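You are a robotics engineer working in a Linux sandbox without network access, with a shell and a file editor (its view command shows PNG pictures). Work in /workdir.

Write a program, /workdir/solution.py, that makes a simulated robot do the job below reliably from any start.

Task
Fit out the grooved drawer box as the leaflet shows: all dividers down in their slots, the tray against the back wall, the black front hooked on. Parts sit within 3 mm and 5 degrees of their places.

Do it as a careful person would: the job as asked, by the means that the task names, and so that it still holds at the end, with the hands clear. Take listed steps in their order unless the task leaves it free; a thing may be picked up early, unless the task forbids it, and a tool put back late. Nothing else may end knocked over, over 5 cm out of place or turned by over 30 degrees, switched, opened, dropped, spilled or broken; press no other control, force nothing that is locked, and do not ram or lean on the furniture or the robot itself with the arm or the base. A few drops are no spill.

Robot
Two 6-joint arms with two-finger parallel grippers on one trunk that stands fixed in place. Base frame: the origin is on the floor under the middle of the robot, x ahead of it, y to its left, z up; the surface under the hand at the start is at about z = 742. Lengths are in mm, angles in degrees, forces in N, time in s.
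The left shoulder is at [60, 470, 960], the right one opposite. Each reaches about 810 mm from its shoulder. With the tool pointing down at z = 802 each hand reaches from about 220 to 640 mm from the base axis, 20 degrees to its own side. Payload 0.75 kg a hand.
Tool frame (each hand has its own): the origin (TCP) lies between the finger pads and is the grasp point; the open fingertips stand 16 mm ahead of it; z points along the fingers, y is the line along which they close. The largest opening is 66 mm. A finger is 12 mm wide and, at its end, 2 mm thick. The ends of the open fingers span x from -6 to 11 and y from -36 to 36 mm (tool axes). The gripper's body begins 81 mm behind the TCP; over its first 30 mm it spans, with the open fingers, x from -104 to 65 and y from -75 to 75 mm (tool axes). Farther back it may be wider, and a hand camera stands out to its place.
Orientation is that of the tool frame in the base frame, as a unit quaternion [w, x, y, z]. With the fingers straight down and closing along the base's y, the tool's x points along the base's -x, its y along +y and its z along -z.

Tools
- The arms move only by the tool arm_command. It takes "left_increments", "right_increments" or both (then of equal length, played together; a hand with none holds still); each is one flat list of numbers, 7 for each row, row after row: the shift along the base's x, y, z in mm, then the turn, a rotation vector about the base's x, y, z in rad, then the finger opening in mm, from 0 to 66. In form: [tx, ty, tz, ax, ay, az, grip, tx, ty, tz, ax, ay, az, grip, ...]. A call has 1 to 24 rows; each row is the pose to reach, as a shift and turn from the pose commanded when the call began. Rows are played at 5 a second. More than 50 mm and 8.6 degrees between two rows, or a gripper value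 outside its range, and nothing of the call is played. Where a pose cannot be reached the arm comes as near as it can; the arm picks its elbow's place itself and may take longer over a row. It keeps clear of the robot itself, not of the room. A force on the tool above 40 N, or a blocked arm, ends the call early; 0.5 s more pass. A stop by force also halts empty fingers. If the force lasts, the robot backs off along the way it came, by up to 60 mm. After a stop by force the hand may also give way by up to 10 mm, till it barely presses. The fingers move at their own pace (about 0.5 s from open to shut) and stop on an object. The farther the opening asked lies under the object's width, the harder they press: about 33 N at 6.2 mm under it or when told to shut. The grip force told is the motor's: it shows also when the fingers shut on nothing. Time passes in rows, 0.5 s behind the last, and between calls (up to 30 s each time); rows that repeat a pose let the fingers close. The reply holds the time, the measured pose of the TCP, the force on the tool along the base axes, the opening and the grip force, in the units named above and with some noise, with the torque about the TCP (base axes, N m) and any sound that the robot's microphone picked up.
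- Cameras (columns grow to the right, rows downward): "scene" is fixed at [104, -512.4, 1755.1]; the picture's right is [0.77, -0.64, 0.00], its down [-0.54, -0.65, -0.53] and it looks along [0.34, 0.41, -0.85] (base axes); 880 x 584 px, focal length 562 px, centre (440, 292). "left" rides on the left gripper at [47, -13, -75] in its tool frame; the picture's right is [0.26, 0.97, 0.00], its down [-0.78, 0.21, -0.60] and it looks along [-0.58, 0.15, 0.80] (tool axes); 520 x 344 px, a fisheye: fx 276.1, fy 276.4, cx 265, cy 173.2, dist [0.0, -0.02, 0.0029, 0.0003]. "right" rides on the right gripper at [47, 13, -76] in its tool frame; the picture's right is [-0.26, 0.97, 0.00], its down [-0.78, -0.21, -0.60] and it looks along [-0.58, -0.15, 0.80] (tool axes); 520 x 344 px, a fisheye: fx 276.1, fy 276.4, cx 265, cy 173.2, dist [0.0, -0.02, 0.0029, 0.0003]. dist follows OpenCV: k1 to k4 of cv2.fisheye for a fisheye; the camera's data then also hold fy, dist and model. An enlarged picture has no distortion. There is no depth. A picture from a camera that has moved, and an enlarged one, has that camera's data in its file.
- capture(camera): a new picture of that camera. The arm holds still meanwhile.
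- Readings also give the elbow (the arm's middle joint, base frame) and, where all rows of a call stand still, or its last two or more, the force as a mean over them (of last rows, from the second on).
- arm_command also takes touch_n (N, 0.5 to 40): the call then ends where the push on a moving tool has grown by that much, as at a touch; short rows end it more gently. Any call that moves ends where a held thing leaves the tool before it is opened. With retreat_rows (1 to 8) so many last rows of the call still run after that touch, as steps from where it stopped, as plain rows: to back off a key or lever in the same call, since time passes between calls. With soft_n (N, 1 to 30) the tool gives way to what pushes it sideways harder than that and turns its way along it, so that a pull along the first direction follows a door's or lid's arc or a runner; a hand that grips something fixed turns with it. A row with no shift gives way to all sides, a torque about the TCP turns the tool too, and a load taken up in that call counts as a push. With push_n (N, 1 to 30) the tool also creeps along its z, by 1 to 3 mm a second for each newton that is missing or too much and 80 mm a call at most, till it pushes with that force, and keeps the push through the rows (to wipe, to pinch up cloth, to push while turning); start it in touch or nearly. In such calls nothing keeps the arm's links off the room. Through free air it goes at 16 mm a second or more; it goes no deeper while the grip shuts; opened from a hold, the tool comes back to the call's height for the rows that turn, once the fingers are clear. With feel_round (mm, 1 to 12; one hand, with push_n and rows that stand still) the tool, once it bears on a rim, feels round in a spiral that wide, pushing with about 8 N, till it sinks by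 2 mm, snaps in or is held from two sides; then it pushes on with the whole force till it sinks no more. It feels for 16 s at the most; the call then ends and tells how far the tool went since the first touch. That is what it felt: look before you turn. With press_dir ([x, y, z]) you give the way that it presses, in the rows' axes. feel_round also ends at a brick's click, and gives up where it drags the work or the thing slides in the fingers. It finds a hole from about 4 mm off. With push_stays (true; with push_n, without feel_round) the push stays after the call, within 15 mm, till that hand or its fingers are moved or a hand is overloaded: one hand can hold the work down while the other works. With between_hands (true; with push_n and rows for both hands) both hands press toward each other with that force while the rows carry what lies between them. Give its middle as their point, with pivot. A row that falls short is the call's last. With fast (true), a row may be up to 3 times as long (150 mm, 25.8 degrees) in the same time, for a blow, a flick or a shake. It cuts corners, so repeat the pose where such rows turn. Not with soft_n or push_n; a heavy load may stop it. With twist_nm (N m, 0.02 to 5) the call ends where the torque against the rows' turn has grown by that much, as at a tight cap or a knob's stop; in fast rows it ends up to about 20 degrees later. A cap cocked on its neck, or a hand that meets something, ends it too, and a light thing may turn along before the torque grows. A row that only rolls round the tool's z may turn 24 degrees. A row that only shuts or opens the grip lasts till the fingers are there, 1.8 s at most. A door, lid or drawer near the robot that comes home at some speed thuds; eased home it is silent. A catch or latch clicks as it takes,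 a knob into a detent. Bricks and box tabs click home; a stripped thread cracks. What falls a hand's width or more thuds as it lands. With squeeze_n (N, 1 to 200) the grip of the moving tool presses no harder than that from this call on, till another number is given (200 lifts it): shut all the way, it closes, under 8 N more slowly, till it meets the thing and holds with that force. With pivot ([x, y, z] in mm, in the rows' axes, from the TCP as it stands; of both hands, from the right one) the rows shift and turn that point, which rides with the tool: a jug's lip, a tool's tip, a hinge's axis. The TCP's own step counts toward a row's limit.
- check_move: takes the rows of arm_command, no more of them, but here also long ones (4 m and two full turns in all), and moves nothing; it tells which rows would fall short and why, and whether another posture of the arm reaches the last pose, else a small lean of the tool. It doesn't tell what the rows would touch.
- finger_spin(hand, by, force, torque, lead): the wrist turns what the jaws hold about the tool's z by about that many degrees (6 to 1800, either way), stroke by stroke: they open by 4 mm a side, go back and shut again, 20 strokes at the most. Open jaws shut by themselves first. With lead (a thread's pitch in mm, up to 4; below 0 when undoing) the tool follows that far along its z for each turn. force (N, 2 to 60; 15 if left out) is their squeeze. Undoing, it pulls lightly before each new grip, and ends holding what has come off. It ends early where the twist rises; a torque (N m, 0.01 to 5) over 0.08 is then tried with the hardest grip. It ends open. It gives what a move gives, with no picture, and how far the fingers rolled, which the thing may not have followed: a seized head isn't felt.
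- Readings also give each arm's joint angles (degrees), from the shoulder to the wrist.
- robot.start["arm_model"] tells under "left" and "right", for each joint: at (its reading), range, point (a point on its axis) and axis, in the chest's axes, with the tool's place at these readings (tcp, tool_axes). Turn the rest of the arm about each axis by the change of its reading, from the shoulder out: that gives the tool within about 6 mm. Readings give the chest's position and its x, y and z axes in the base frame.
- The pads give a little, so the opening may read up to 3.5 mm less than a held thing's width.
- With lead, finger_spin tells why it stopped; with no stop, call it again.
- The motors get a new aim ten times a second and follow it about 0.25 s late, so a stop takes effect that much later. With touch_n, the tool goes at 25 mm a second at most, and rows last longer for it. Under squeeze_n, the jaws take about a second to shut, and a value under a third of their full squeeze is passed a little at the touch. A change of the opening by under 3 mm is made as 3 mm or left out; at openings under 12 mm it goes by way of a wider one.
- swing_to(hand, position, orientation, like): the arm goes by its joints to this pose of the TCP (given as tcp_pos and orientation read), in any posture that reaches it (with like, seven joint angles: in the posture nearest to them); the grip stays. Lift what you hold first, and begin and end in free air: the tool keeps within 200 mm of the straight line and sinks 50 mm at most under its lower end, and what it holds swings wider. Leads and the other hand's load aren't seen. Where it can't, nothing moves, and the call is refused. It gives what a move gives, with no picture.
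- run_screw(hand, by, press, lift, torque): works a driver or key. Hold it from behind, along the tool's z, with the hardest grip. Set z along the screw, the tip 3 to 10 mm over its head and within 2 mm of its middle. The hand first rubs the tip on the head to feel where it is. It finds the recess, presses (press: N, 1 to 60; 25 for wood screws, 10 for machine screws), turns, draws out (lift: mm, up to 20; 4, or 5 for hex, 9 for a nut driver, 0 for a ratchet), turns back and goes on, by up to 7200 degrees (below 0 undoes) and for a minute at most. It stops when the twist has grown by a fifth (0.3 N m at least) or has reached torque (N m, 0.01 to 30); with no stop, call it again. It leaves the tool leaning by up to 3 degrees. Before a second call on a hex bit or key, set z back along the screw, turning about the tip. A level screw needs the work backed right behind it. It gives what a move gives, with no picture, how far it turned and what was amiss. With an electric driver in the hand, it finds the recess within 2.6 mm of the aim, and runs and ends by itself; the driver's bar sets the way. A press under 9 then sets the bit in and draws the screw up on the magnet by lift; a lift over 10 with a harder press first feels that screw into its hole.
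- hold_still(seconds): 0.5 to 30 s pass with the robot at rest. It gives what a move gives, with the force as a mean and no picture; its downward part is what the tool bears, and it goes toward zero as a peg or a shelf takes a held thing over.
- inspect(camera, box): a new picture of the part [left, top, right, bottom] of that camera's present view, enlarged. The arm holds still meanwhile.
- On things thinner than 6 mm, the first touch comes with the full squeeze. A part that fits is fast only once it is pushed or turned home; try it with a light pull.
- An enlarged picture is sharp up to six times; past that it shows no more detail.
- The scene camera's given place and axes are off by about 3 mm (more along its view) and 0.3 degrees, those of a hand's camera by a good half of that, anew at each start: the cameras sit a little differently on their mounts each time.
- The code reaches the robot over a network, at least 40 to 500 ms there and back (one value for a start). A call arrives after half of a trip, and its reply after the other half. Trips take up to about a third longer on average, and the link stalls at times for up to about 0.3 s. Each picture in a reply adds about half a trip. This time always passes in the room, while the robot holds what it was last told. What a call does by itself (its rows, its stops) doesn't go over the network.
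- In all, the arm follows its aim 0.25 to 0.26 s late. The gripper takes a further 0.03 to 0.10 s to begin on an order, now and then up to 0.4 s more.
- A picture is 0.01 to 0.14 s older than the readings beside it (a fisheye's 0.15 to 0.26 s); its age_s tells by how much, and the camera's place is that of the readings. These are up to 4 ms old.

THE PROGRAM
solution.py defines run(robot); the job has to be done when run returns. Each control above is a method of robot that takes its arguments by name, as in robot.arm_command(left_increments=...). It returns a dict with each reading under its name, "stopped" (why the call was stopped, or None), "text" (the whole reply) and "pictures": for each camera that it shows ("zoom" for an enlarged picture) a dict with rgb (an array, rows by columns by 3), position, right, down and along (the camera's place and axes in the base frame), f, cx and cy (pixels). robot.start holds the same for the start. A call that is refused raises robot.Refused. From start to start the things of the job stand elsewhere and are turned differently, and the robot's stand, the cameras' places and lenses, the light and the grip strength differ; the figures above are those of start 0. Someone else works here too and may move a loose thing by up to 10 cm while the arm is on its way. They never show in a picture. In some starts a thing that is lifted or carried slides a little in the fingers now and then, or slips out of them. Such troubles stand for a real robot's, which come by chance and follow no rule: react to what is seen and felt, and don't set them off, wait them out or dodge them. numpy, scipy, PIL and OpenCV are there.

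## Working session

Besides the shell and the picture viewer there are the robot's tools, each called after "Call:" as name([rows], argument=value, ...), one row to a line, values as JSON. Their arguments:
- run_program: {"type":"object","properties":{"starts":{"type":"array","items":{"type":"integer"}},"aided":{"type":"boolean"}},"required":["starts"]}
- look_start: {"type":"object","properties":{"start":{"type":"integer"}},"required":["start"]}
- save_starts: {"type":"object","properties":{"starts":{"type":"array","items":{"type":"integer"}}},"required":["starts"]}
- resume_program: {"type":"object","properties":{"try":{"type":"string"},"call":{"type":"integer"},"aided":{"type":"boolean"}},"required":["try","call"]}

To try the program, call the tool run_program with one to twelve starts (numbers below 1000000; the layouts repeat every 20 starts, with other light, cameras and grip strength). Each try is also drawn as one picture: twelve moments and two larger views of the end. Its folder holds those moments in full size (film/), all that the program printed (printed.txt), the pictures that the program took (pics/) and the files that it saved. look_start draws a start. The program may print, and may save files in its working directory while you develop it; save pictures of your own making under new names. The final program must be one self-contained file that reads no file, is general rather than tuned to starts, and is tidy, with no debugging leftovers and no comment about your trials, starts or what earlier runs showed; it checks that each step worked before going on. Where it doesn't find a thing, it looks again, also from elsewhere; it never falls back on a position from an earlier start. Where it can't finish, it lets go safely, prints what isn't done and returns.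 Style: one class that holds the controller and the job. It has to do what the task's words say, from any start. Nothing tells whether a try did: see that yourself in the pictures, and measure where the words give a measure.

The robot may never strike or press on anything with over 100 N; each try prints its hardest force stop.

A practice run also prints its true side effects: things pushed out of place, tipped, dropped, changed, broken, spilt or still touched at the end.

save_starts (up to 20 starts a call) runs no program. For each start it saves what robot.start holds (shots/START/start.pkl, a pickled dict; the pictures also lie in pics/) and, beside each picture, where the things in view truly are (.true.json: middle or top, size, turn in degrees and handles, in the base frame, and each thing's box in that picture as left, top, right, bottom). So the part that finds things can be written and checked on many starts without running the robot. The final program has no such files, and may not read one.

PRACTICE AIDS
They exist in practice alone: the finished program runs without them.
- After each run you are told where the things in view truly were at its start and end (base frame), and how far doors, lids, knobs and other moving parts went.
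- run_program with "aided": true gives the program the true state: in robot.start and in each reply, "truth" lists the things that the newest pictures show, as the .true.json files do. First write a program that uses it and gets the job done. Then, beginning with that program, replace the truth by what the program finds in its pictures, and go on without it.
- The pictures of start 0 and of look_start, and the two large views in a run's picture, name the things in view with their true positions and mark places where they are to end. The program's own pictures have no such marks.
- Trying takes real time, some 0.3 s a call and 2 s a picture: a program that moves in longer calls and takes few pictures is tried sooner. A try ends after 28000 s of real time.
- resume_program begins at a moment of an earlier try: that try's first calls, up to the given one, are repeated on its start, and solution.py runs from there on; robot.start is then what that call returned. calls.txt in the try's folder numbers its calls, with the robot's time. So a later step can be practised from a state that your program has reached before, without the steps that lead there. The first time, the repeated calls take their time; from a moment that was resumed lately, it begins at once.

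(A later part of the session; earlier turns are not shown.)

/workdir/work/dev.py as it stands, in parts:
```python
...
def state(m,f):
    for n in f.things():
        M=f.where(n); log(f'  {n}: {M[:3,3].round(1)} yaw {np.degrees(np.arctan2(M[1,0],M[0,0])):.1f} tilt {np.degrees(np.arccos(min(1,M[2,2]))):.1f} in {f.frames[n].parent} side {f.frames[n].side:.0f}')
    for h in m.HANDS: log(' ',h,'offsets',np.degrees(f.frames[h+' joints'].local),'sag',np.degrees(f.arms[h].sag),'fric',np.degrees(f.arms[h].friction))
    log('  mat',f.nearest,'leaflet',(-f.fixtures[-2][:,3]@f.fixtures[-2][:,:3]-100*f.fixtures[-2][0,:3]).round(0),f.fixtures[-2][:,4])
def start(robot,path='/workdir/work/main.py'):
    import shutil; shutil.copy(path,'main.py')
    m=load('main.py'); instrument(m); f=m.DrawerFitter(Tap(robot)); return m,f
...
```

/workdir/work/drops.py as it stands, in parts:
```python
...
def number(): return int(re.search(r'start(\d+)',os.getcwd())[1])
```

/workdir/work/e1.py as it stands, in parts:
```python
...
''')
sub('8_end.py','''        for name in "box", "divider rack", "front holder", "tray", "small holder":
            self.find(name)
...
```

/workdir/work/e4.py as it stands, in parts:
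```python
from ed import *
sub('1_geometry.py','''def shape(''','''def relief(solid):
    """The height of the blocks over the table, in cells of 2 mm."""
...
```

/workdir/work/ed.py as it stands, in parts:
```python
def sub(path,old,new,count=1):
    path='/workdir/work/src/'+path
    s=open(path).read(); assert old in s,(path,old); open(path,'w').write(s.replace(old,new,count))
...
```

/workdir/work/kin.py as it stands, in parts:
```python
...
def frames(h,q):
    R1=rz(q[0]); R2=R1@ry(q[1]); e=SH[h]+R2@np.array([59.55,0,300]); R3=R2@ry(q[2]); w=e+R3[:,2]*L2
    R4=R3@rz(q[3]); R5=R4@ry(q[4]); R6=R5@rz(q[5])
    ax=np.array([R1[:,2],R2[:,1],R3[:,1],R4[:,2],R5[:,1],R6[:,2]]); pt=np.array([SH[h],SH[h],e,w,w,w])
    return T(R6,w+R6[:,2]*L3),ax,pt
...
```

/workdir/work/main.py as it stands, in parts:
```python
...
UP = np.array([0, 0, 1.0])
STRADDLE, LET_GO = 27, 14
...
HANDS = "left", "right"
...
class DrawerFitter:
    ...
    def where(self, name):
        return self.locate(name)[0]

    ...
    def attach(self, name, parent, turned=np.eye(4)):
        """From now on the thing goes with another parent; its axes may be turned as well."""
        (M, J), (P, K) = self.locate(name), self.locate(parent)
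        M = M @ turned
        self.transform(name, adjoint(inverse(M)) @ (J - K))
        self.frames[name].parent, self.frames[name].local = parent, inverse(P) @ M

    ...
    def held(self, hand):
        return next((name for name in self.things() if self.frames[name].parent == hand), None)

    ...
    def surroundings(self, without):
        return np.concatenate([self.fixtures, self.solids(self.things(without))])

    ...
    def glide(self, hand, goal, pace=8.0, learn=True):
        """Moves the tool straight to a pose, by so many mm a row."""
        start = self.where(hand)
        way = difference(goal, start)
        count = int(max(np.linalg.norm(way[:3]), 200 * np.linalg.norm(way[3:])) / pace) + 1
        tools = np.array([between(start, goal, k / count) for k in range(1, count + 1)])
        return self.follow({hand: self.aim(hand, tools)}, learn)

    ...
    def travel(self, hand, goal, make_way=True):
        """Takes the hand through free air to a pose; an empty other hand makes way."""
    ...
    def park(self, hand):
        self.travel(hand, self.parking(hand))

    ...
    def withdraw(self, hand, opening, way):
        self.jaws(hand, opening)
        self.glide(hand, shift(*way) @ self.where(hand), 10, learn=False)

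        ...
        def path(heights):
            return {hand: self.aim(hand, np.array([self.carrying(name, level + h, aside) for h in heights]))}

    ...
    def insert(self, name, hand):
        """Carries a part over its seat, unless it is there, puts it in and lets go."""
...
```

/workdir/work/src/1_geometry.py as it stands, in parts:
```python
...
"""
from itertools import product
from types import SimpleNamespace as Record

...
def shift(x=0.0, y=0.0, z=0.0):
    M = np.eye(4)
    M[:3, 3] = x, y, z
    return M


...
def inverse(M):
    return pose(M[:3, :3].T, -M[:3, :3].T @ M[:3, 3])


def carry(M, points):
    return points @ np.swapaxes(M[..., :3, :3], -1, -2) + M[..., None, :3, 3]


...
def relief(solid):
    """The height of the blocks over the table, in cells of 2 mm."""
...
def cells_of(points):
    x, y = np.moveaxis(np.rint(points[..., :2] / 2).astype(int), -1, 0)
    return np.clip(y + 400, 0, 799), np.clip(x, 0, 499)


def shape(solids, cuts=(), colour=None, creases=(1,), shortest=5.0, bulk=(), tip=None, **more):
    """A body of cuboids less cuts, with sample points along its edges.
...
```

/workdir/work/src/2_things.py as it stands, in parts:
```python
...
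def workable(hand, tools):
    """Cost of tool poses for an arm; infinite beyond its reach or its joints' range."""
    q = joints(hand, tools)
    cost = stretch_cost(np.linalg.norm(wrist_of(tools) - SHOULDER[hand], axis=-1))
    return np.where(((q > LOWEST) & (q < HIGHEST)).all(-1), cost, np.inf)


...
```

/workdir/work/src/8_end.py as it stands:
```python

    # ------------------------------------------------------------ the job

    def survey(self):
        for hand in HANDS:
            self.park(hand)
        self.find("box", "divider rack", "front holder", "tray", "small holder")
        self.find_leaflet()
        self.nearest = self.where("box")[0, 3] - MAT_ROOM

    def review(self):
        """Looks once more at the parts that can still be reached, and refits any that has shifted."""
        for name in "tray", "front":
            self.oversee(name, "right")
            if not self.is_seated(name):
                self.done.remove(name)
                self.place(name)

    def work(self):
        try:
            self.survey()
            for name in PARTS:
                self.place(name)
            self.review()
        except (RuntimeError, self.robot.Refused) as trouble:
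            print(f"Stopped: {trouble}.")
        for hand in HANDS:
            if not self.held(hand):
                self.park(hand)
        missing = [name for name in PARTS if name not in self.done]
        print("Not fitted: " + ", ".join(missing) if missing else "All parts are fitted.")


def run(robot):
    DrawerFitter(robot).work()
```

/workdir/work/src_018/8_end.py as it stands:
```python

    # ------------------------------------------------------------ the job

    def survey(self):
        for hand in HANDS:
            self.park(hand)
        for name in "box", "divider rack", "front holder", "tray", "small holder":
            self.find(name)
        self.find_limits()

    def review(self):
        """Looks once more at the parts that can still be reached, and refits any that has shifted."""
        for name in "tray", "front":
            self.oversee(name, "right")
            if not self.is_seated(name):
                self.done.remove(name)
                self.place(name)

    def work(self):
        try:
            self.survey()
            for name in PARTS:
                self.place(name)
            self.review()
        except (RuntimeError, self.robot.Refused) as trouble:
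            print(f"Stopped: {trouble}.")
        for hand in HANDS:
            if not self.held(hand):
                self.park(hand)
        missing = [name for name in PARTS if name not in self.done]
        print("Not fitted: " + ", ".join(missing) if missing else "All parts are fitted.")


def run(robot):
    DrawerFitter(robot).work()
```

```bash
cd /workdir/work; cat dev.py sol_dev.py chk.py; time python3 s2.py 84 86 87 88 90 2>&1 | tail -40
```

```text
"""Development harness: builds main.py from src/, logs calls, draws fits."""
import glob, os, pickle, sys, time, json, zlib
import numpy as np, cv2
np.set_printoptions(precision=2,suppress=True,linewidth=220)
def build(dst='/workdir/work/main.py'):
    open(dst,'w').write(''.join(open(f).read() for f in sorted(glob.glob('/workdir/work/src/*.py'))))
def load(path):
    import importlib.util
    spec=importlib.util.spec_from_file_location('main',path); m=importlib.util.module_from_spec(spec); sys.modules['main']=m; spec.loader.exec_module(m); return m
class Tap:
    """wraps the robot: keeps truth away from the program, records the replies"""
    def __init__(s,robot,n=0):
        s._r=robot; s.Refused=robot.Refused; s.truth=[]; s.n=n; s.f=open('calls.pkl','wb'); s.last={}
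        s.start=s._take('start',{'base':n},robot.start)
    def _take(s,name,kw,r):
        r=dict(r); 
        for t in r.get('truth') or []: pass
        if r.get('truth'): s.truth=r['truth']+[t for t in s.truth if t['centre'] not in [x['centre'] for x in r['truth']]][:20]
        if 'clock' in r: s.last=r
        small=dict(r); small['pictures']={k:{**p,'rgb':p['rgb'] if name=='start' else None} for k,p in (r.get('pictures') or {}).items()}
        pickle.dump((name,kw,small),s.f); s.f.flush()
        if r.get('stopped'): log('STOPPED',s.n,name,r['stopped'])
        return r
    def __getattr__(s,name):
        def call(**kw):
            s.n+=1
            try: r=getattr(s._r,name)(**kw)
            except s.Refused as e:
                pickle.dump((name,kw,str(e)),s.f); log('REFUSED',s.n,name,e); raise
            return s._take(name,kw,r)
        return call
LOG=None
def log(*a):
    global LOG
    if LOG is None: LOG=open('log.txt','w')
    print(*a,file=LOG,flush=True)
def overlay(m,view,edges,worth=None):
    im=np.ascontiguousarray(np.clip((view.rgb/255.)**.75*255,0,255).astype(np.uint8))
    for k,(a,b) in enumerate(zip(m.pixels(view,edges[:,:3]-.35*edges[:,3:6]),m.pixels(view,edges[:,:3]+.35*edges[:,3:6]))):
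        col=(0,255,255) if worth is None or worth[k]>.4 else (255,0,255)
        cv2.line(im,tuple(np.rint(a*16).astype(int)),tuple(np.rint(b*16).astype(int)),col,1,cv2.LINE_AA,4)
    return im
def instrument(m,save=True):
    F=m.DrawerFitter; os.makedirs('fits',exist_ok=True)
    def wrap(name,after=None,before=None):
        if not hasattr(F,name): return
        old=getattr(F,name)
        def new(self,*a,**k):
            if before: before(self,*a,**k)
            t=time.process_time(); r=old(self,*a,**k)
            if after: after(self,r,time.process_time()-t,*a,**k)
            return r
        setattr(F,name,new)
    def photo(self,r,t,camera,points):
        if r: r.n=self.robot.n; r.drawn=[]
    wrap('photograph',photo)
    def match(self,r,t,views,name,doubt=None):
        tag=' '.join(f'#{v.n}{v.camera[0]}' for v in (r.views if r else views))
        if r is None: log(f'    {tag} {name}: hidden'); return
        M=self.where(name); R=M[:3,:3]
        log(f'    {tag} {name}{"" if doubt is None else " wide"}: {r.score:.2f} n{r.count} d{(r.twist[:3]@R).round(1)}{np.degrees(r.twist[3:]@R).round(1)}')
        if save:
            mv=m.motion(r.twist,M[:3,3])
            for view,e in self.sights(r.views,name,mv):
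                e=m.carry_edges(mv,e); w=m.edge_offsets(view,e,1.0)[1]
                pickle.dump((view.n,name,m.pixels(view,e[:,:3]-.35*e[:,3:6]).astype(np.float32),m.pixels(view,e[:,:3]+.35*e[:,3:6]).astype(np.float32),w.astype(np.float16),r.score,view.pose,mv@M),open('fits/all.pkl','ab'))
    def snap(self,views,names):
        views=list(filter(None,views))
        if save:
            fr={k:{**vars(v),'shape':None} for k,v in self.frames.items()}
            pickle.dump(dict(frames=fr,cov=self.cov.astype(np.float64),arms=self.arms,done=list(self.done),fixtures=self.fixtures,mat=self.nearest,fallen=self.fallen,views=[(v.n,v.camera,v.f,v.centre) for v in views],names=names),open(f'fits/s{views[0].n if views else 0}.pkl','wb'))
    wrap('study',before=snap)
    wrap('match',match)
    def brief(a): return ' '.join(x if isinstance(x,str) else str(x[:3,3].round(0)) if getattr(x,'shape',0)==(4,4) else f'{len(x)} to {x[-1][:2,3].round(0)} {np.degrees(np.arctan2(x[-1][1,0],x[-1][0,0])):.0f}' if isinstance(x,list) and x and getattr(x[0],'shape',0)==(4,4) else str(x)[:40] for x in a)
    for name in ('travel','watch','find','pick','insert','drag','anchor','place','seek','hand_over','scout','review','hover','pass_level'):
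        wrap(name,before=lambda self,*a,_n=name,**k:log(f'[{self.robot.n} t{self.robot.last.get("clock",0):.0f}] {_n}',brief(a)),
             after=(lambda self,r,t,*a,_n=name,**k:log(f'   {_n} ->',r if isinstance(r,(bool,str,np.bool_,type(None))) else '',f'{t:.1f}s')) if name in ('pick','insert','drag','hand_over') else None)
    def sk(self,r,t,name):
        M=self.where(name); c=(M@m.shift(z=m.PARTS[name].shape.height/2))[:3,3]
        T=min(self.robot.truth or [dict(centre=[0,0,0])],key=lambda x:np.linalg.norm(x['centre']-c))
        log('   seek ->',self.frames[name].parent,self.fallen,c.round(0),f'tilt {np.degrees(np.arccos(M[2,2])):.0f} truth',T.get('name'),T['centre'],T.get('tilt'),f'{t:.1f}s')
    wrap('seek',sk)
    wrap('any_grip',lambda self,r,t,name:log(f'   any_grip {r.hand} cost {r.cost:.1f} tip',(r.grip@m.FINGERTIP)[:3,3].round(0),'z',r.grip[:3,2].round(2),'w',r.hold.thickness,f'{t:.1f}s'))
    wrap('meeting',lambda self,r,t,name,g:log('   meeting at',r[0][:3,3].round(0),'tip',(r[2]@m.FINGERTIP)[:3,3].round(0),'z',r[2][:3,2].round(2),'w',r[1].thickness,'tools',(r[0]@m.inverse(self.frames[name].local))[:3,2].round(2),(r[0]@r[2])[:3,2].round(2),f'{t:.1f}s'))
    wrap('weigh_side',lambda self,r,t,views,name:log(f'      side {name} {self.frames[name].side:.1f}'))
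    def rt(self,r,t,hand,goal):
        if r[0]>5:
            T=np.array([self.frames[hand+' base'].local@m.forward(hand,q+self.frames[hand+' joints'].local) for q in r[1]]); g=self.clearance(hand,T,self.obstacles(hand))
            log(f'      route lack {r[0]:.0f} rows {len(r[1])} gaps {g[0]:.0f} {g.min():.0f}@{g.argmin()} {g[-1]:.0f}')
    wrap('route',rt)
    def settle(self,r,t,hand,goal,*a,**k):
        d=m.difference(self.where(hand),goal); log(f'    [{self.robot.n}] settle {r} {d[:3].round(1)} {np.degrees(d[3:]).round(2)} F{self.robot.last[hand+"_ft_force"]}')
    wrap('settle',settle)
    wrap('jaws',lambda self,r,t,hand,o:o<10 and log(f'    [{self.robot.n}] jaws {hand} {r} {self.robot.last[hand+"_grip_force"]}N'))
    def offs(self,r,t,name,hand,*a,**k):
        P=m.PARTS[name]; D=m.inverse(self.where(P.host)@P.seat)@self.where(name); r=self.ends(name)
        g=(m.inverse(self.where(name))@self.where(hand)@m.FINGERTIP)
        log(f'    [{self.robot.n}] ends {name} {r[0].round(1)} {r[1].round(1)} roll {np.degrees(D[2,1]):.1f} grip {g[:3,3].round(1)} p{np.degrees(np.arcsin(g[0,2])):.1f} r{np.degrees(g[1,2]):.1f} y{np.degrees(g[1,0]):.1f} F{self.robot.last[hand+"_ft_force"]}')
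    wrap('observe',offs)
    def fol(self,r,t,paths,learn=True,pause=True):
        if not pause:
            h=list(paths)[0]; e=self.ends(self.held(h)); log(f'      [{self.robot.n}] run-up {e[0].round(1)} {e[1].round(1)}')
    wrap('follow',fol)
    def pre(self,name,hand,touched=False):
        if touched: e=self.ends(name); log(f'      [{self.robot.n}] read {e[0].round(1)} {e[1].round(1)}')
    wrap('observe',before=pre)
def state(m,f):
    for n in f.things():
        M=f.where(n); log(f'  {n}: {M[:3,3].round(1)} yaw {np.degrees(np.arctan2(M[1,0],M[0,0])):.1f} tilt {np.degrees(np.arccos(min(1,M[2,2]))):.1f} in {f.frames[n].parent} side {f.frames[n].side:.0f}')
    for h in m.HANDS: log(' ',h,'offsets',np.degrees(f.frames[h+' joints'].local),'sag',np.degrees(f.arms[h].sag),'fric',np.degrees(f.arms[h].friction))
    log('  mat',f.nearest,'leaflet',(-f.fixtures[-2][:,3]@f.fixtures[-2][:,:3]-100*f.fixtures[-2][0,:3]).round(0),f.fixtures[-2][:,4])
def start(robot,path='/workdir/work/main.py'):
    import shutil; shutil.copy(path,'main.py')
    m=load('main.py'); instrument(m); f=m.DrawerFitter(Tap(robot)); return m,f
def restore(m,run,n):
    """a fitter in the state of snapshot n of a run, with that look's views"""
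    import tape; from PIL import Image; from types import SimpleNamespace as R
    run=tape.rundir(run); calls,F=tape.files(run); S=pickle.load(open(f'{run}/fits/s{n}.pkl','rb'))
    first=calls[0][2] if calls[0][2].get('pictures') else pickle.load(open(run+'/first.pkl','rb'))
    f=m.DrawerFitter(R(start=first)); f.first=first
    f.cov=S['cov']; f.done=S['done']; f.fixtures=S['fixtures']; f.nearest=S["mat"]
    for h in m.HANDS: vars(f.arms[h]).update(vars(S['arms'][h]))
    shapes={'box':m.BOX,**m.HOLDERS,**{k:v.shape for k,v in m.PARTS.items()}}
    f.frames={k:R(**{**v,'shape':shapes.get(k)}) for k,v in S['frames'].items()}
    for k,p in m.PARTS.items():
        if not hasattr(f.frames[k],'origin'): f.frames[k].origin=(p.holder,p.stored if p.holder else m.NOT_FOUND)
    f.fallen=S.get('fallen',False)
    views=[]; base=calls[0][1].get('base',0)
    for k,cam,foc,c in S['views']:
        v=m.make_view(cam,{**calls[k-base][2]['pictures']['zoom'],'rgb':np.array(Image.open(F[k-base]).convert('RGB'))},f.where(cam)); v.n=k; views.append(v)
    return f,views,S['names']
def resume(robot,run,n,call,path='/workdir/work/main.py'):
    import shutil; shutil.copy(path,'main.py')
    m=load('main.py'); instrument(m); f,views,names=restore(m,run,n); f.robot=Tap(robot,call); pickle.dump(f.first,open('first.pkl','wb'))
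    f.study(views,names); return m,f
if __name__=='__main__': build()
import sys; sys.path.insert(0,'/workdir/work')
import dev, numpy as np
def run(robot):
    m,f=dev.start(robot)
    try: f.work()
    finally: dev.state(m,f)
"""python3 chk.py RUN...: worst true error of the parts against their seats (aided runs) and a digest of the log"""
import sys,tape,re,numpy as np
from main import *
TN={'long':'long divider','cross':'cross divider','short':'short divider','tray':'top tray','tray d':'tray divider','front':'hook-on drawer front'}
for tag in sys.argv[1:]:
    run=tape.rundir(tag); calls=tape.pickles(run+'/calls.pkl'); last={}
    for name,kw,r in calls[-40:]:
        if isinstance(r,dict):
            now={}
            for t in r.get('truth') or []: now.setdefault(t['name'],[]).append(t)
                if len(v)>=len(last.get(k,[])): last[k]=v
    out=[]
    if 'grooved drawer box' in last:
        b=last['grooved drawer box'][0]; B=shift(*b['centre'][:2],742)@turn(2,b['yaw']*DEG)
        for n,p in PARTS.items():
            k=TN['tray d' if n.startswith('tray d') else n.split()[0]]
            c=corners(p.shape.solids); c=carry(B@seat_in_box(n),(c.min(0)+c.max(0))[None]/2)[0]
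            e=min([np.array(t['centre'])-c for t in last.get(k,[])],key=np.linalg.norm,default=None)
            out.append('?' if e is None else f'{np.linalg.norm(e):.1f}')
    L=open(run+'/log.txt').read()
    pl=[int(x) for x in re.findall(r'^\[(\d+) t\d+\] place',L,re.M)]+[len(calls)]
    print(tag,'err',' '.join(out),'| calls',np.diff(pl),'drags',L.count('] drag'),'finds',L.count('] find'),'pickfail',L.count('pick -> None'),'stops',L.count('STOPPED'),'recover',L.count('] recover'),'lack',re.findall(r'lack (\d+)',L))
84 long divider 1 ['0.68 n364', '0.05 n214', '0.49 n255', '0.50 n330', '0.56 n355', '0.44 n243', '0.50 n249', '0.54 n357', '0.48 n294', '0.56 n270', '0.57 n364', '0.55 n329']
   seek -> divider rack False [471. 248. 769.] tilt 0 truth long divider [475.0, 248.0, 769.0] 0 2.0s
   choose ('left', np.float64(0.0))
86 long divider 2 ['0.19 n115', '0.05 n199', '0.67 n359', '0.63 n366', '0.67 n360', '0.64 n367', '0.67 n359', '0.64 n369', '0.67 n361', '0.65 n367', '0.67 n361', '0.61 n372']
   seek -> box True [399.  21. 810.] tilt 14 truth long divider [393.0, 23.0, 810.0] 14 2.0s
   choose ('right', np.float64(0.3))
87 cross divider 1 ['0.18 n200', '0.17 n43 ', '0.77 n202', '0.62 n212', '0.77 n202', '0.62 n212', '0.77 n202', '0.62 n212', '0.77 n202', '0.63 n206', '0.77 n214', '0.62 n206']
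   seek -> box True [461. 288. 783.] tilt 0 truth cross divider [462.0, 284.0, 783.0] 0 1.8s
   choose ('left', np.float64(0.1))
88 cross divider 2 ['0.18 n64 ', '0.66 n144', '0.35 n222', '0.28 n200', '0.59 n197', '0.57 n188', '0.61 n223', '0.54 n206', '0.56 n211', '0.55 n219', '0.53 n212', '0.48 n214']
   seek -> box False [362.  48. 771.] tilt 1 truth cross divider [359.0, 49.0, 771.0] 0 1.9s
   choose ('left', np.float64(0.0))
90 short divider 1 ['0.12 n183', '0.12 n141', '0.82 n214', '0.76 n214', '0.78 n220', '0.77 n218', '0.36 n179', '0.36 n168', '0.81 n218', '0.76 n214', '0.82 n218', '0.77 n218']
   seek -> box True [391. 159. 816.] tilt 24 truth short divider [389.0, 162.0, 816.0] 24 1.8s
   choose ('left', np.float64(1.8))
real	0m12.506s
user	0m12.377s
sys	0m0.314s
```

```bash
cd /workdir/work; time python3 s2.py 93 94 95 96 99 2>&1 | tail -40; cat t3.py
```

```text
93 short divider 2 ['hidden', '0.22 n133', '0.79 n206', '0.75 n201', '0.76 n208', '0.82 n205', '0.81 n207', '0.76 n207', '0.82 n200', '0.77 n202', '0.75 n201', '0.82 n200']
   seek -> box True [490.  79. 793.] tilt 91 truth short divider [491.0, 80.0, 793.0] 91 1.8s
   choose None
   any_grip left cost 4.2 tip [42. -9. 21.] z [ 0. -1. -0.] w 42.0 0.5s
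   meeting at [ 330.  -75. 1005.] tip [-42.  -0.  19.] z [0. 0. 1.] w 6.0 tools [-0.   -0.71 -0.71] [-0.    0.71 -0.71] 0.5s
   meeting at [312.  50. 990.] tip [-21.   0.  23.] z [ 0.34  0.   -0.94] w 6.0 tools [ 0.87  0.5  -0.  ] [-0.64 -0.77  0.  ] 0.5s
   serves left
94 tray ['0.04 n363', '0.15 n536', '0.77 n640', '0.73 n302', '0.77 n629', '0.73 n328', '0.77 n644', '0.73 n303', '0.77 n645', '0.73 n328', '0.77 n645', '0.73 n329']
   seek -> box True [ 445. -167.  829.] tilt 12 truth top tray [445.0, -163.0, 829.0] 12 2.2s
   choose ('right', np.float64(0.0))
95 long divider 1 ['0.66 n215', '0.06 n80 ', '0.57 n214', '0.40 n222', '0.61 n212', '0.58 n215', '0.50 n203', '0.43 n245', '0.52 n230', '0.48 n146', '0.61 n215', '0.40 n225']
   seek -> divider rack False [572. 161. 769.] tilt 0 truth long divider [569.0, 163.0, 769.0] 0 1.8s
   choose ('left', np.float64(1.4))
96 short divider 2 ['0.75 n135', 'hidden', '0.53 n146', '0.51 n150', '0.32 n136', '0.30 n144', '0.54 n147', '0.54 n142', '0.80 n133', '0.73 n138', '0.80 n134', '0.73 n138']
   seek -> box True [512. 469. 770.] tilt 0 truth short divider [507.0, 471.0, 769.0] 0 1.4s
   choose ('left', np.float64(0.7))
99 cross divider 1 ['0.70 n231', 'hidden', '0.63 n233', '0.67 n242', '0.68 n232', '0.65 n248', '0.62 n234', '0.66 n242', '0.68 n231', '0.67 n237', '0.56 n234', '0.67 n238']
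   seek -> divider rack False [455. 343. 769.] tilt 0 truth cross divider [458.0, 344.0, 769.0] 0 1.8s
   choose ('left', np.float64(0.1))
# offline planning test from the true layouts
import pickle,json,sys,time
from main import *
np.set_printoptions(precision=2,suppress=True,linewidth=200)
LEAF=dict(enumerate([700,725,780,700,730,697,742,660,722,612,655,652,772,735,648,745,720,652,655,752]))
MATC=dict(enumerate([490,490,540,495,495,440,500,445,500,450,445,445,548,500,440,495,500,445,445,500]))
class R: pass
def setup(s):
    r=R(); r.start=pickle.load(open(f'../shots/{s}/start.pkl','rb')); f=DrawerFitter(r)
    t={}
    for c in ('scene','left','right'):
        for x in json.load(open(f'../shots/{s}/pics/000_{c}.true.json'))['things']:
            if x['centre'] not in [y['centre'] for y in t.get(x['name'],[])]: t.setdefault(x['name'],[]).append(x)
    f.enter=lambda n,M:f.add(n,None,M,STANDING)
    P=lambda x,z,a=0:shift(*x['centre'][:2],z)@turn(2,(x['yaw']+a)*DEG)
    f.enter('box',P(t['grooved drawer box'][0],742)); f.enter('tray',P(t['top tray'][0],740,90)); f.enter('front holder',P(t['hook-on drawer front'][0],740,-90))
    l=min(t['long divider'],key=lambda x:x['centre'][1]); f.enter('divider rack',P(l,740)@shift(0,105))
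    l=max(t['tray divider'],key=lambda x:x['centre'][1]); f.enter('small holder',P(l,740)@shift(0,-22))
    f.nearest=f.where('box')[0,3]-MAT_ROOM
    f.fixtures=np.concatenate([f.fixtures,blocks(cuboids([[0,200,-250,250,0,130],[45,200,-250,250,130,270]]),shift(LEAF[s]-3,-50,740))])
    return f
def show(M): return f'({M[0,3]:.0f},{M[1,3]:.0f},{np.degrees(np.arctan2(M[1,0],M[0,0])):.0f})'
if __name__=='__main__':
  for s in map(int,sys.argv[1:]):
    f=setup(s); out=[show(f.where('box'))]; t0=time.time()
    try:
      for k,name in enumerate(PARTS):
        for i in range(6):
            ok=f.choose(name) is not None; path=f.box_route(list(PARTS)[k:],not ok)
            if not path or ok and i>2: break
            n,p=f.drag_grips(path); f.add('box',None,path[n-1],STANDING); out.append(f'>{len(p)}h{show(path[n-1])}r{f.floor_room(np.array(path[:n]*20),ring((-172,172),(-122,122))).min():.0f}')
        o=f.choose(name)
        if o is None: raise RuntimeError('NO '+name)
        tip=(o.grip@FINGERTIP)[:3,3]
        out.append(f'{name[0]}{o.hand[0].upper()}{tip[0]:.0f}/{np.degrees(np.arcsin(o.grip[0,2])):.0f}:{o.cost:.1f}')
        f.add(name,PARTS[name].host,PARTS[name].seat,PLAY); f.done.append(name)
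    except RuntimeError as e: out.append(str(e))
    print(s,' '.join(out),f'{time.time()-t0:.0f}s',flush=True)
real	0m13.556s
user	0m13.255s
sys	0m0.494s
```

```bash
cd /workdir/work; (python3 t3.py 0 1 2 3 4 5 6 7 8 9 > o1 2>&1 &) ; python3 t3.py 10 11 12 13 14 15 16 17 18 19 > o2 2>&1; sleep 20; cat o1 o2
```

```text
0 (495,-35,-90) >2h(387,25,-110)r13 lL0/0:0.2 lL-12/10:0.8 cL-56/10:0.6 cL0/10:0.1 sL21/0:0.8 sL-28/0:0.2 >2h(411,-95,0)r20 tR0/-10:0.6 tR-7/20:1.1 tR0/10:0.1 fR0/0:0.1 14s
1 (489,36,65) >2h(381,48,75)r37 lL0/-10:0.3 lL0/0:0.1 cL0/0:0.0 cL0/0:0.0 sL-28/10:0.4 sL21/-10:0.6 >2h(417,-60,-5)r18 tR0/-10:0.2 tR0/40:2.2 tR-7/10:0.3 fR0/0:0.1 17s
2 (559,-80,-76) >2h(439,40,-6)r24 lL-12/20:0.5 lL-12/0:0.1 >2h(451,4,34)r18 cL56/-10:0.6 cL0/-20:0.5 sL-28/20:0.6 >2h(451,-68,-6)r18 sL28/0:1.0 >2h(451,-140,4)r40 tR8/-10:0.5 tR-7/20:0.8 tR0/10:0.3 fR0/0:0.1 18s
3 (491,-2,-173) >2h(395,46,-173)r20 lL0/0:0.0 lL12/-10:0.2 cL0/0:0.1 cL0/0:0.1 sL21/0:0.6 sL-28/20:0.9 >2h(395,-50,167)r20 tR0/0:0.0 tR0/0:0.1 tR0/0:0.1 fR0/30:1.6 17s
4 (506,45,170) >2h(410,45,-170)r27 lL0/0:0.0 lL12/-20:0.6 cL0/0:0.0 cL0/0:0.0 sL21/0:0.7 sL-35/20:0.8 >2h(410,-51,160)r26 tR0/0:0.0 tR14/-10:1.0 tR0/0:0.3 fR0/30:1.8 13s
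5 (437,-45,-177) >2h(377,15,-177)r18 lL0/0:0.0 lL12/-20:0.5 cL0/0:0.1 cL0/0:0.1 sL21/0:0.6 sL-42/20:1.2 >2h(365,-69,103)r18 tR0/0:0.1 tR-7/0:0.3 tR0/20:0.8 fR0/0:1.0 16s
6 (495,-35,-90) >2h(387,25,-110)r17 lL0/0:0.2 lL-12/10:0.8 cL-56/10:0.6 cL0/10:0.1 sL21/0:0.8 sL-28/0:0.2 >2h(399,-59,160)r16 tR0/0:0.0 tR0/0:0.2 tR0/0:0.2 fR0/20:1.3 15s
7 (446,-140,-177) >2h(374,28,-177)r16 lL0/0:0.0 lL12/-10:0.3 cL0/0:0.1 cL0/0:0.1 sL21/0:0.6 sL-35/20:0.9 >2h(398,-92,163)r16 tR0/0:0.0 tR0/0:0.1 tR0/0:0.1 fR0/20:1.0 16s
8 (496,-34,63) >2h(388,50,-177)r22 lL0/0:0.0 lL0/-10:0.2 cL0/0:0.0 cL0/0:0.0 sL21/0:0.7 sL-28/20:0.7 >2h(400,-82,-67)r20 tR0/10:1.0 tR0/10:0.2 tR0/0:0.1 fR0/-30:1.1 15s
9 (445,-35,-90) >2h(373,37,-110)r19 lL0/0:0.2 lL0/10:0.4 cL0/20:0.5 cL-14/0:0.1 sL21/0:0.7 sL21/0:0.1 tR0/0:0.1 tR7/0:0.1 tR0/0:0.0 >2h(361,-47,-80)r6 fR0/-50:4.6 13s
10 (446,59,5) lL-12/20:0.5 lL0/0:0.0 cL56/-20:1.6 cL7/-10:0.4 sL-28/10:0.4 sL21/0:0.7 >2h(422,-109,-5)r18 tR0/0:0.6 tR0/20:0.8 tR0/10:0.1 fR0/0:0.1 13s
11 (476,-121,-86) >2h(380,-25,-176)r20 lL12/0:0.2 lL52/-30:2.3 cL-7/0:0.1 cL0/10:0.3 sL21/-10:0.6 sL-35/30:2.6 >2h(380,-145,174)r16 tR0/0:0.0 tR0/0:0.1 tR0/0:0.1 fR0/20:0.8 21s
12 (550,35,60) >2h(442,95,80)r26 lL0/-10:0.4 lL0/0:0.2 cL0/0:0.0 cL0/0:0.0 sL-28/10:0.3 sL28/0:0.7 >2h(430,-61,-0)r18 tR8/-10:0.6 tR0/40:2.2 tR0/20:1.0 fR0/0:0.1 15s
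13 (507,81,-168) >2h(411,81,-158)r26 lL0/0:0.1 lL0/-10:0.3 cL0/0:0.0 cL0/0:0.0 sL21/0:0.9 sL-28/10:0.3 tR-8/20:1.0 tR0/0:0.0 >2h(423,69,-103)r26 >2h(423,-39,-8)r22 tR-7/20:0.9 fR0/0:0.1 13s
14 (447,-89,3) >2h(375,31,3)r16 lL-12/10:0.2 lL0/0:0.0 cL0/-20:0.7 cL14/0:0.1 sL-28/0:0.2 sL21/0:0.8 >2h(423,-137,3)r16 tR0/0:0.1 tR-7/10:0.5 tR0/10:0.1 fR0/0:0.1 15s
15 (517,-114,-175) >2h(406,-30,-115)r13 lL-12/10:0.7 >2h(394,6,-115)r4 lL-52/20:1.8 cL-56/10:0.8 cL-7/10:0.2 sL-28/0:1.0 sL-28/0:0.2 >2h(418,-114,-65)r4 tR0/10:0.9 tR0/0:0.2 tR0/0:0.2 fR0/-20:0.5 16s
16 (495,11,170) >2h(399,59,-170)r24 lL0/0:0.0 lL12/-10:0.2 cL0/0:0.0 cL0/0:0.0 sL21/0:0.7 sL-21/20:0.6 >2h(411,-49,160)r24 tR-8/0:0.1 tR0/0:0.2 tR0/-10:0.3 fR0/30:1.4 16s
17 (459,-69,-55) >2h(375,-9,-105)r-12 lL0/0:0.2 lL-12/20:0.9 cL-56/20:1.8 cL0/20:0.5 sL21/0:0.7 sL-28/0:0.2 >2h(411,-93,-65)r28 tR0/0:0.7 tR7/-20:0.8 tR0/0:0.2 fR0/-20:0.5 15s
18 (448,-3,-173) >2h(388,33,-173)r18 lL0/0:0.0 lL0/-20:0.5 cL0/0:0.0 cL0/0:0.1 sL21/0:0.6 sL-21/20:0.9 >2h(376,-75,107)r22 tR0/0:0.1 tR0/0:0.2 tR-7/20:0.8 fR0/0:0.9 17s
19 (502,31,177) >2h(394,67,-173)r28 lL0/0:0.0 lL12/0:0.1 cL0/0:0.1 cL0/0:0.1 sL21/0:0.6 sL-42/10:0.7 >2h(394,-77,167)r18 tR0/0:0.0 tR0/0:0.1 tR0/0:0.1 fR-8/20:1.7 16s
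```

```bash
cd /workdir/work; cat ed.py; cat > e6.py <<'E'
from ed import *
sub('8_end.py','''    def work(self):
''','''    def put_back(self, hand):
        """Sets a held part down where it came from, or else on whatever is below it, and lets go."""
        name = self.held(hand)
        frame = self.frames[name]
        home = self.where(frame.origin[0]) @ frame.origin[1] @ inverse(frame.local)
        if not (np.isfinite(workable(hand, home)) and self.travel(hand, shift(z=45) @ home)):
            points = carry(self.where(name), frame.shape.edges[:, :3])
            floor = relief(self.surroundings([name]))[cells_of(points)]
            home = shift(z=(floor - points[:, 2]).max()) @ self.where(hand)
        self.glide(hand, home, 4, learn=False)
        self.attach(name, None)
        self.withdraw(hand, min(self.arms[hand].opening + LET_GO, 66), 70 * UP)

    def work(self):
''')
sub('8_end.py','''        except (RuntimeError, self.robot.Refused) as trouble:
            print(f"Stopped: {trouble}.")
        for hand in HANDS:
            if not self.held(hand):
                self.park(hand)
''','''        except (RuntimeError, self.robot.Refused) as trouble:
            print(f"Stopped: {trouble}.")
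        for hand in filter(self.held, HANDS):
            with suppress(InterruptedError):
                self.put_back(hand)
        for hand in HANDS:
            self.park(hand)
''')
sub('1_geometry.py','from itertools import product\n','from contextlib import suppress\nfrom itertools import product\n')
E
python3 e6.py; python3 dev.py
cat > sol_drop.py <<'E'
import sys; sys.path.insert(0,'/workdir/work')
import dev, drops, numpy as np, pickle
L1,L2,C1,C2,S1,S2,T,D1,D2,F='long divider 1','long divider 2','cross divider 1','cross divider 2','short divider 1','short divider 2','tray','tray divider 1','tray divider 2','front'
CASES={86:{L2:(2,.9),C1:(2,.15),T:(2,.8)},
       93:{S2:(2,1.),D1:(2,.95)},
       90:{S1:(2,.6),C2:(3,.3),F:(2,.9)},
       84:{L1:(2,.5),S1:(2,.3),D2:(2,.5)}}
def run(robot):
    m,f=dev.start(robot)
    drops.arm(m,f,CASES.get(drops.number(),{}))
    try: f.work()
    finally: dev.state(m,f)
E
cp sol_drop.py ../solution.py
```

```text
def sub(path,old,new,count=1):
    path='/workdir/work/src/'+path
    s=open(path).read(); assert old in s,(path,old); open(path,'w').write(s.replace(old,new,count))
def fn(path,name,new):
    """replaces the method or function of that name"""
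    import re
    path='/workdir/work/src/'+path; s=open(path).read()
    m=re.search(r'^( *)def '+name+r'\(.*?(?=^\1(?:def |# ---|@|class )|^(?:def |class |# ---)|\Z)',s,re.M|re.S); assert m,name
    old=m.group(0); tail=old[len(old.rstrip('\n')):]
    open(path,'w').write(s.replace(old,new.strip('\n')+tail if new else ''))
```

Call:
run_program(starts=[86,93,90,84], aided=true)

```text
start 86: the program ran to its end; ended at 1077 s after 577 calls; force stops 4, the hardest at 40 N; side effects: none; picture: runs/022_start86/film.png
truly, at the start (base frame, mm): grooved drawer box middle [495.0, -35.0, 784.0], turned -90.0 degrees; long divider middle [542.0, 225.0, 769.0], turned -2.0 degrees; cross divider middle [544.0, 309.0, 769.0], turned -2.0 degrees; short divider middle [546.0, 393.0, 769.0], turned -2.0 degrees; long divider middle [543.0, 267.0, 769.0], turned -2.0 degrees; cross divider middle [545.0, 351.0, 769.0], turned -2.0 degrees; short divider middle [547.0, 435.0, 769.0], turned -2.0 degrees; top tray middle [567.0, -452.0, 755.0], turned -84.0 degrees; tray divider middle [349.0, -395.0, 761.0], turned 18.0 degrees; tray divider middle [363.0, -437.0, 761.0], turned 18.0 degrees; hook-on drawer front middle [498.0, -303.0, 805.0], turned -92.0 degrees; front holder middle [498.0, -304.0, 754.0], turned -92.0 degrees; small holder middle [356.0, -416.0, 747.0], turned -72.0 degrees; divider holder middle [545.0, 330.0, 751.0], turned -92.0 degrees
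truly, at the end (base frame, mm): grooved drawer box middle [391.0, 2.0, 784.0], turned -108.0 degrees; long divider middle [356.0, 13.0, 771.0], turned -108.0 degrees; cross divider middle [544.0, 316.0, 769.0], turned -2.0 degrees; short divider middle [546.0, 397.0, 769.0], turned -2.0 degrees; long divider middle [407.0, -9.0, 792.0], turned -98.0 degrees; cross divider middle [545.0, 358.0, 769.0], turned -2.0 degrees; short divider middle [548.0, 439.0, 769.0], turned -2.0 degrees; top tray middle [567.0, -452.0, 755.0], turned -84.0 degrees; tray divider middle [349.0, -395.0, 761.0], turned 18.0 degrees; tray divider middle [363.0, -437.0, 761.0], turned 18.0 degrees; hook-on drawer front middle [498.0, -303.0, 805.0], turned -92.0 degrees; white mailer left front ear middle [353.0, -820.0, 741.0], turned to -0.0 degrees (shut 90.0, open 0.0)
truly, parts that move: white mailer left front ear turns from 90 (shut) to 0 (open) degrees: -0 at the start, -0 to -0 on the way, -0 at the end; white mailer left inner wall turns from 90 (shut) to 0 (open) degrees: 0 at the start, 0 to 0 on the way, 0 at the end; white mailer left wall top turns from 90 (shut) to 0 (open) degrees: 0 at the start, 0 to 0 on the way, 0 at the end; white mailer left outer wall turns from 90 (shut) to 0 (open) degrees: 0 at the start, 0 to 0 on the way, 0 at the end
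The long divider 2 slipped out of the fingers.
The long divider 2 slipped out of the fingers.
Stopped: the long divider 2 did not go in.
Not fitted: long divider 2, cross divider 1, cross divider 2, short divider 1, short divider 2, tray, tray divider 1, tray divider 2, front

start 93: the program ran to its end; ended at 1911 s after 993 calls; force stops 0; side effects: none; picture: runs/022_start93/film.png
truly, at the start (base frame, mm): grooved drawer box middle [507.0, 81.0, 784.0], turned -168.0 degrees; long divider middle [570.0, 315.0, 769.0], turned -7.0 degrees; cross divider middle [580.0, 398.0, 769.0], turned -7.0 degrees; short divider middle [591.0, 482.0, 769.0], turned -7.0 degrees; long divider middle [575.0, 357.0, 769.0], turned -7.0 degrees; cross divider middle [586.0, 440.0, 769.0], turned -7.0 degrees; short divider middle [596.0, 523.0, 769.0], turned -7.0 degrees; top tray middle [573.0, -392.0, 755.0], turned 103.0 degrees; tray divider middle [363.0, -326.0, 761.0], turned 14.0 degrees; tray divider middle [373.0, -369.0, 761.0], turned 14.0 degrees; hook-on drawer front middle [507.0, -233.0, 805.0], turned -95.0 degrees; front holder middle [507.0, -234.0, 754.0], turned -95.0 degrees; small holder middle [368.0, -347.0, 747.0], turned -76.0 degrees
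truly, at the end (base frame, mm): grooved drawer box middle [410.0, 47.0, 784.0], turned 105.0 degrees; long divider middle [446.0, 57.0, 771.0], turned -75.0 degrees; cross divider middle [384.0, 140.0, 771.0], turned -165.0 degrees; short divider middle [457.0, 26.0, 771.0], turned 16.0 degrees; long divider middle [374.0, 38.0, 771.0], turned -75.0 degrees; cross divider middle [401.0, 78.0, 771.0], turned -165.0 degrees; short divider middle [395.0, -57.0, 771.0], turned -165.0 degrees; top tray middle [382.0, 148.0, 807.0], turned 105.0 degrees; tray divider middle [416.0, 158.0, 809.0], turned -75.0 degrees; tray divider middle [348.0, 139.0, 809.0], turned 105.0 degrees; hook-on drawer front middle [457.0, -129.0, 801.0], turned 105.0 degrees; white mailer left front ear middle [353.0, -770.0, 741.0], turned to -0.0 degrees (shut 90.0, open 0.0); divider holder middle [583.0, 419.0, 751.0], turned -97.0 degrees
truly, parts that move: white mailer left inner wall turns from 90 (shut) to 0 (open) degrees: 0 at the start, 0 to 0 on the way, 0 at the end; white mailer left wall top turns from 90 (shut) to 0 (open) degrees: 0 at the start, 0 to 0 on the way, 0 at the end; white mailer left outer wall turns from 90 (shut) to 0 (open) degrees: 0 at the start, 0 to 0 on the way, 0 at the end; white mailer left front ear turns from 90 (shut) to 0 (open) degrees: -0 at the start, -0 to -0 on the way, -0 at the end; white mailer front wall turns from 90 (shut) to 0 (open) degrees: 0 at the start, 0 to 0 on the way, 0 at the end
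The short divider 2 slipped out of the fingers.
The tray divider 1 slipped out of the fingers.
All parts are fitted.

start 90: the program ran to its end; ended at 1336 s after 675 calls; force stops 0; side effects: none; picture: runs/022_start90/film.png
truly, at the start (base frame, mm): grooved drawer box middle [446.0, 59.0, 784.0], turned 5.0 degrees; long divider middle [421.0, 253.0, 769.0], turned 5.0 degrees; cross divider middle [414.0, 337.0, 769.0], turned 5.0 degrees; short divider middle [407.0, 420.0, 769.0], turned 5.0 degrees; long divider middle [417.0, 295.0, 769.0], turned 5.0 degrees; cross divider middle [410.0, 379.0, 769.0], turned 5.0 degrees; short divider middle [404.0, 462.0, 769.0], turned 5.0 degrees; top tray middle [557.0, -410.0, 755.0], turned -87.0 degrees; tray divider middle [378.0, -388.0, 761.0], turned -20.0 degrees; tray divider middle [362.0, -429.0, 761.0], turned -20.0 degrees; hook-on drawer front middle [408.0, -283.0, 805.0], turned -93.0 degrees; front holder middle [408.0, -284.0, 754.0], turned -93.0 degrees; divider holder middle [412.0, 358.0, 751.0], turned -85.0 degrees; small holder middle [370.0, -408.0, 747.0], turned -110.0 degrees; drawer leaflet middle [749.0, -54.0, 873.0], turned -89.0 degrees
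truly, at the end (base frame, mm): grooved drawer box middle [341.0, -7.0, 784.0], turned 93.0 degrees; long divider middle [377.0, -5.0, 771.0], turned -87.0 degrees; cross divider middle [335.0, 88.0, 771.0], turned 3.0 degrees; short divider middle [383.0, -37.0, 771.0], turned 4.0 degrees; long divider middle [304.0, -10.0, 771.0], turned -87.0 degrees; cross divider middle [339.0, 25.0, 771.0], turned 4.0 degrees; short divider middle [306.0, -106.0, 771.0], turned -177.0 degrees; top tray middle [335.0, 97.0, 807.0], turned -87.0 degrees; tray divider middle [370.0, 100.0, 809.0], turned -86.0 degrees; tray divider middle [300.0, 96.0, 809.0], turned -86.0 degrees; hook-on drawer front middle [365.0, -335.0, 769.0], turned -12.0 degrees; spare hinge pack middle [420.0, -635.0, 750.0], turned -10.0 degrees; white mailer left inner wall middle [400.0, -746.0, 741.0], turned to 0.0 degrees (shut 90.0, open 0.0); white mailer left wall top middle [400.0, -780.0, 741.0], turned to 0.0 degrees (shut 90.0, open 0.0); white mailer left outer wall middle [400.0, -815.0, 741.0], turned to 0.0 degrees (shut 90.0, open 0.0); white mailer left back ear middle [496.0, -820.0, 741.0], turned to 0.0 degrees (shut 90.0, open 0.0)
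truly, parts that move: white mailer left inner wall turns from 90 (shut) to 0 (open) degrees: 0 at the start, 0 to 0 on the way, 0 at the end; white mailer left wall top turns from 90 (shut) to 0 (open) degrees: 0 at the start, 0 to 0 on the way, 0 at the end; white mailer left outer wall turns from 90 (shut) to 0 (open) degrees: 0 at the start, 0 to 0 on the way, 0 at the end; white mailer left back ear turns from 90 (shut) to 0 (open) degrees: 0 at the start, 0 to 0 on the way, 0 at the end
The cross divider 2 slipped out of the fingers.
The short divider 1 slipped out of the fingers.
The front slipped out of the fingers.
Stopped: no hand can get at the front where it lies.
Not fitted: front

start 84: the program ran to its end; ended at 280 s after 113 calls; force stops 0; side effects: none; picture: runs/022_start84/film.png
truly, at the start (base frame, mm): grooved drawer box middle [506.0, 45.0, 784.0], turned 170.0 degrees; long divider middle [477.0, 249.0, 769.0], turned -9.0 degrees; cross divider middle [490.0, 331.0, 769.0], turned -9.0 degrees; short divider middle [504.0, 414.0, 769.0], turned -9.0 degrees; long divider middle [483.0, 290.0, 769.0], turned -9.0 degrees; cross divider middle [497.0, 373.0, 769.0], turned -9.0 degrees; short divider middle [511.0, 456.0, 769.0], turned -9.0 degrees; top tray middle [554.0, -450.0, 755.0], turned -84.0 degrees; tray divider middle [348.0, -388.0, 761.0], turned 1.0 degrees; tray divider middle [348.0, -432.0, 761.0], turned 1.0 degrees; hook-on drawer front middle [485.0, -306.0, 805.0], turned -89.0 degrees; divider holder middle [494.0, 352.0, 751.0], turned -99.0 degrees; front holder middle [485.0, -307.0, 754.0], turned -89.0 degrees; small holder middle [348.0, -410.0, 747.0], turned -89.0 degrees
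truly, at the end (base frame, mm): grooved drawer box middle [414.0, 49.0, 784.0], turned -170.0 degrees; long divider middle [457.0, 256.0, 765.0], turned -13.0 degrees; cross divider middle [490.0, 331.0, 769.0], turned -9.0 degrees; short divider middle [504.0, 414.0, 769.0], turned -9.0 degrees; long divider middle [483.0, 289.0, 769.0], turned -9.0 degrees; cross divider middle [497.0, 373.0, 769.0], turned -9.0 degrees; short divider middle [511.0, 456.0, 769.0], turned -9.0 degrees; top tray middle [554.0, -450.0, 755.0], turned -84.0 degrees; tray divider middle [348.0, -388.0, 761.0], turned 1.0 degrees; tray divider middle [348.0, -432.0, 761.0], turned 1.0 degrees; hook-on drawer front middle [485.0, -306.0, 805.0], turned -89.0 degrees; small holder middle [348.0, -410.0, 747.0], turned -89.0 degrees; spare hinge pack middle [470.0, -635.0, 750.0], turned -10.0 degrees; white mailer left inner wall middle [450.0, -746.0, 741.0], turned to 0.0 degrees (shut 90.0, open 0.0); white mailer left front ear middle [353.0, -820.0, 741.0], turned to -0.0 degrees (shut 90.0, open 0.0); white mailer left wall top middle [450.0, -780.0, 741.0], turned to 0.0 degrees (shut 90.0, open 0.0)
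truly, parts that move: white mailer left inner wall turns from 90 (shut) to 0 (open) degrees: 0 at the start, 0 to 0 on the way, 0 at the end; white mailer left wall top turns from 90 (shut) to 0 (open) degrees: 0 at the start, 0 to 0 on the way, 0 at the end; white mailer left front ear turns from 90 (shut) to 0 (open) degrees: -0 at the start, -0 to -0 on the way, -0 at the end
The long divider 1 slipped out of the fingers.
Stopped: no hand can get at the long divider 1 where it lies.
Not fitted: long divider 1, long divider 2, cross divider 1, cross divider 2, short divider 1, short divider 2, tray, tray divider 1, tray divider 2, front
```

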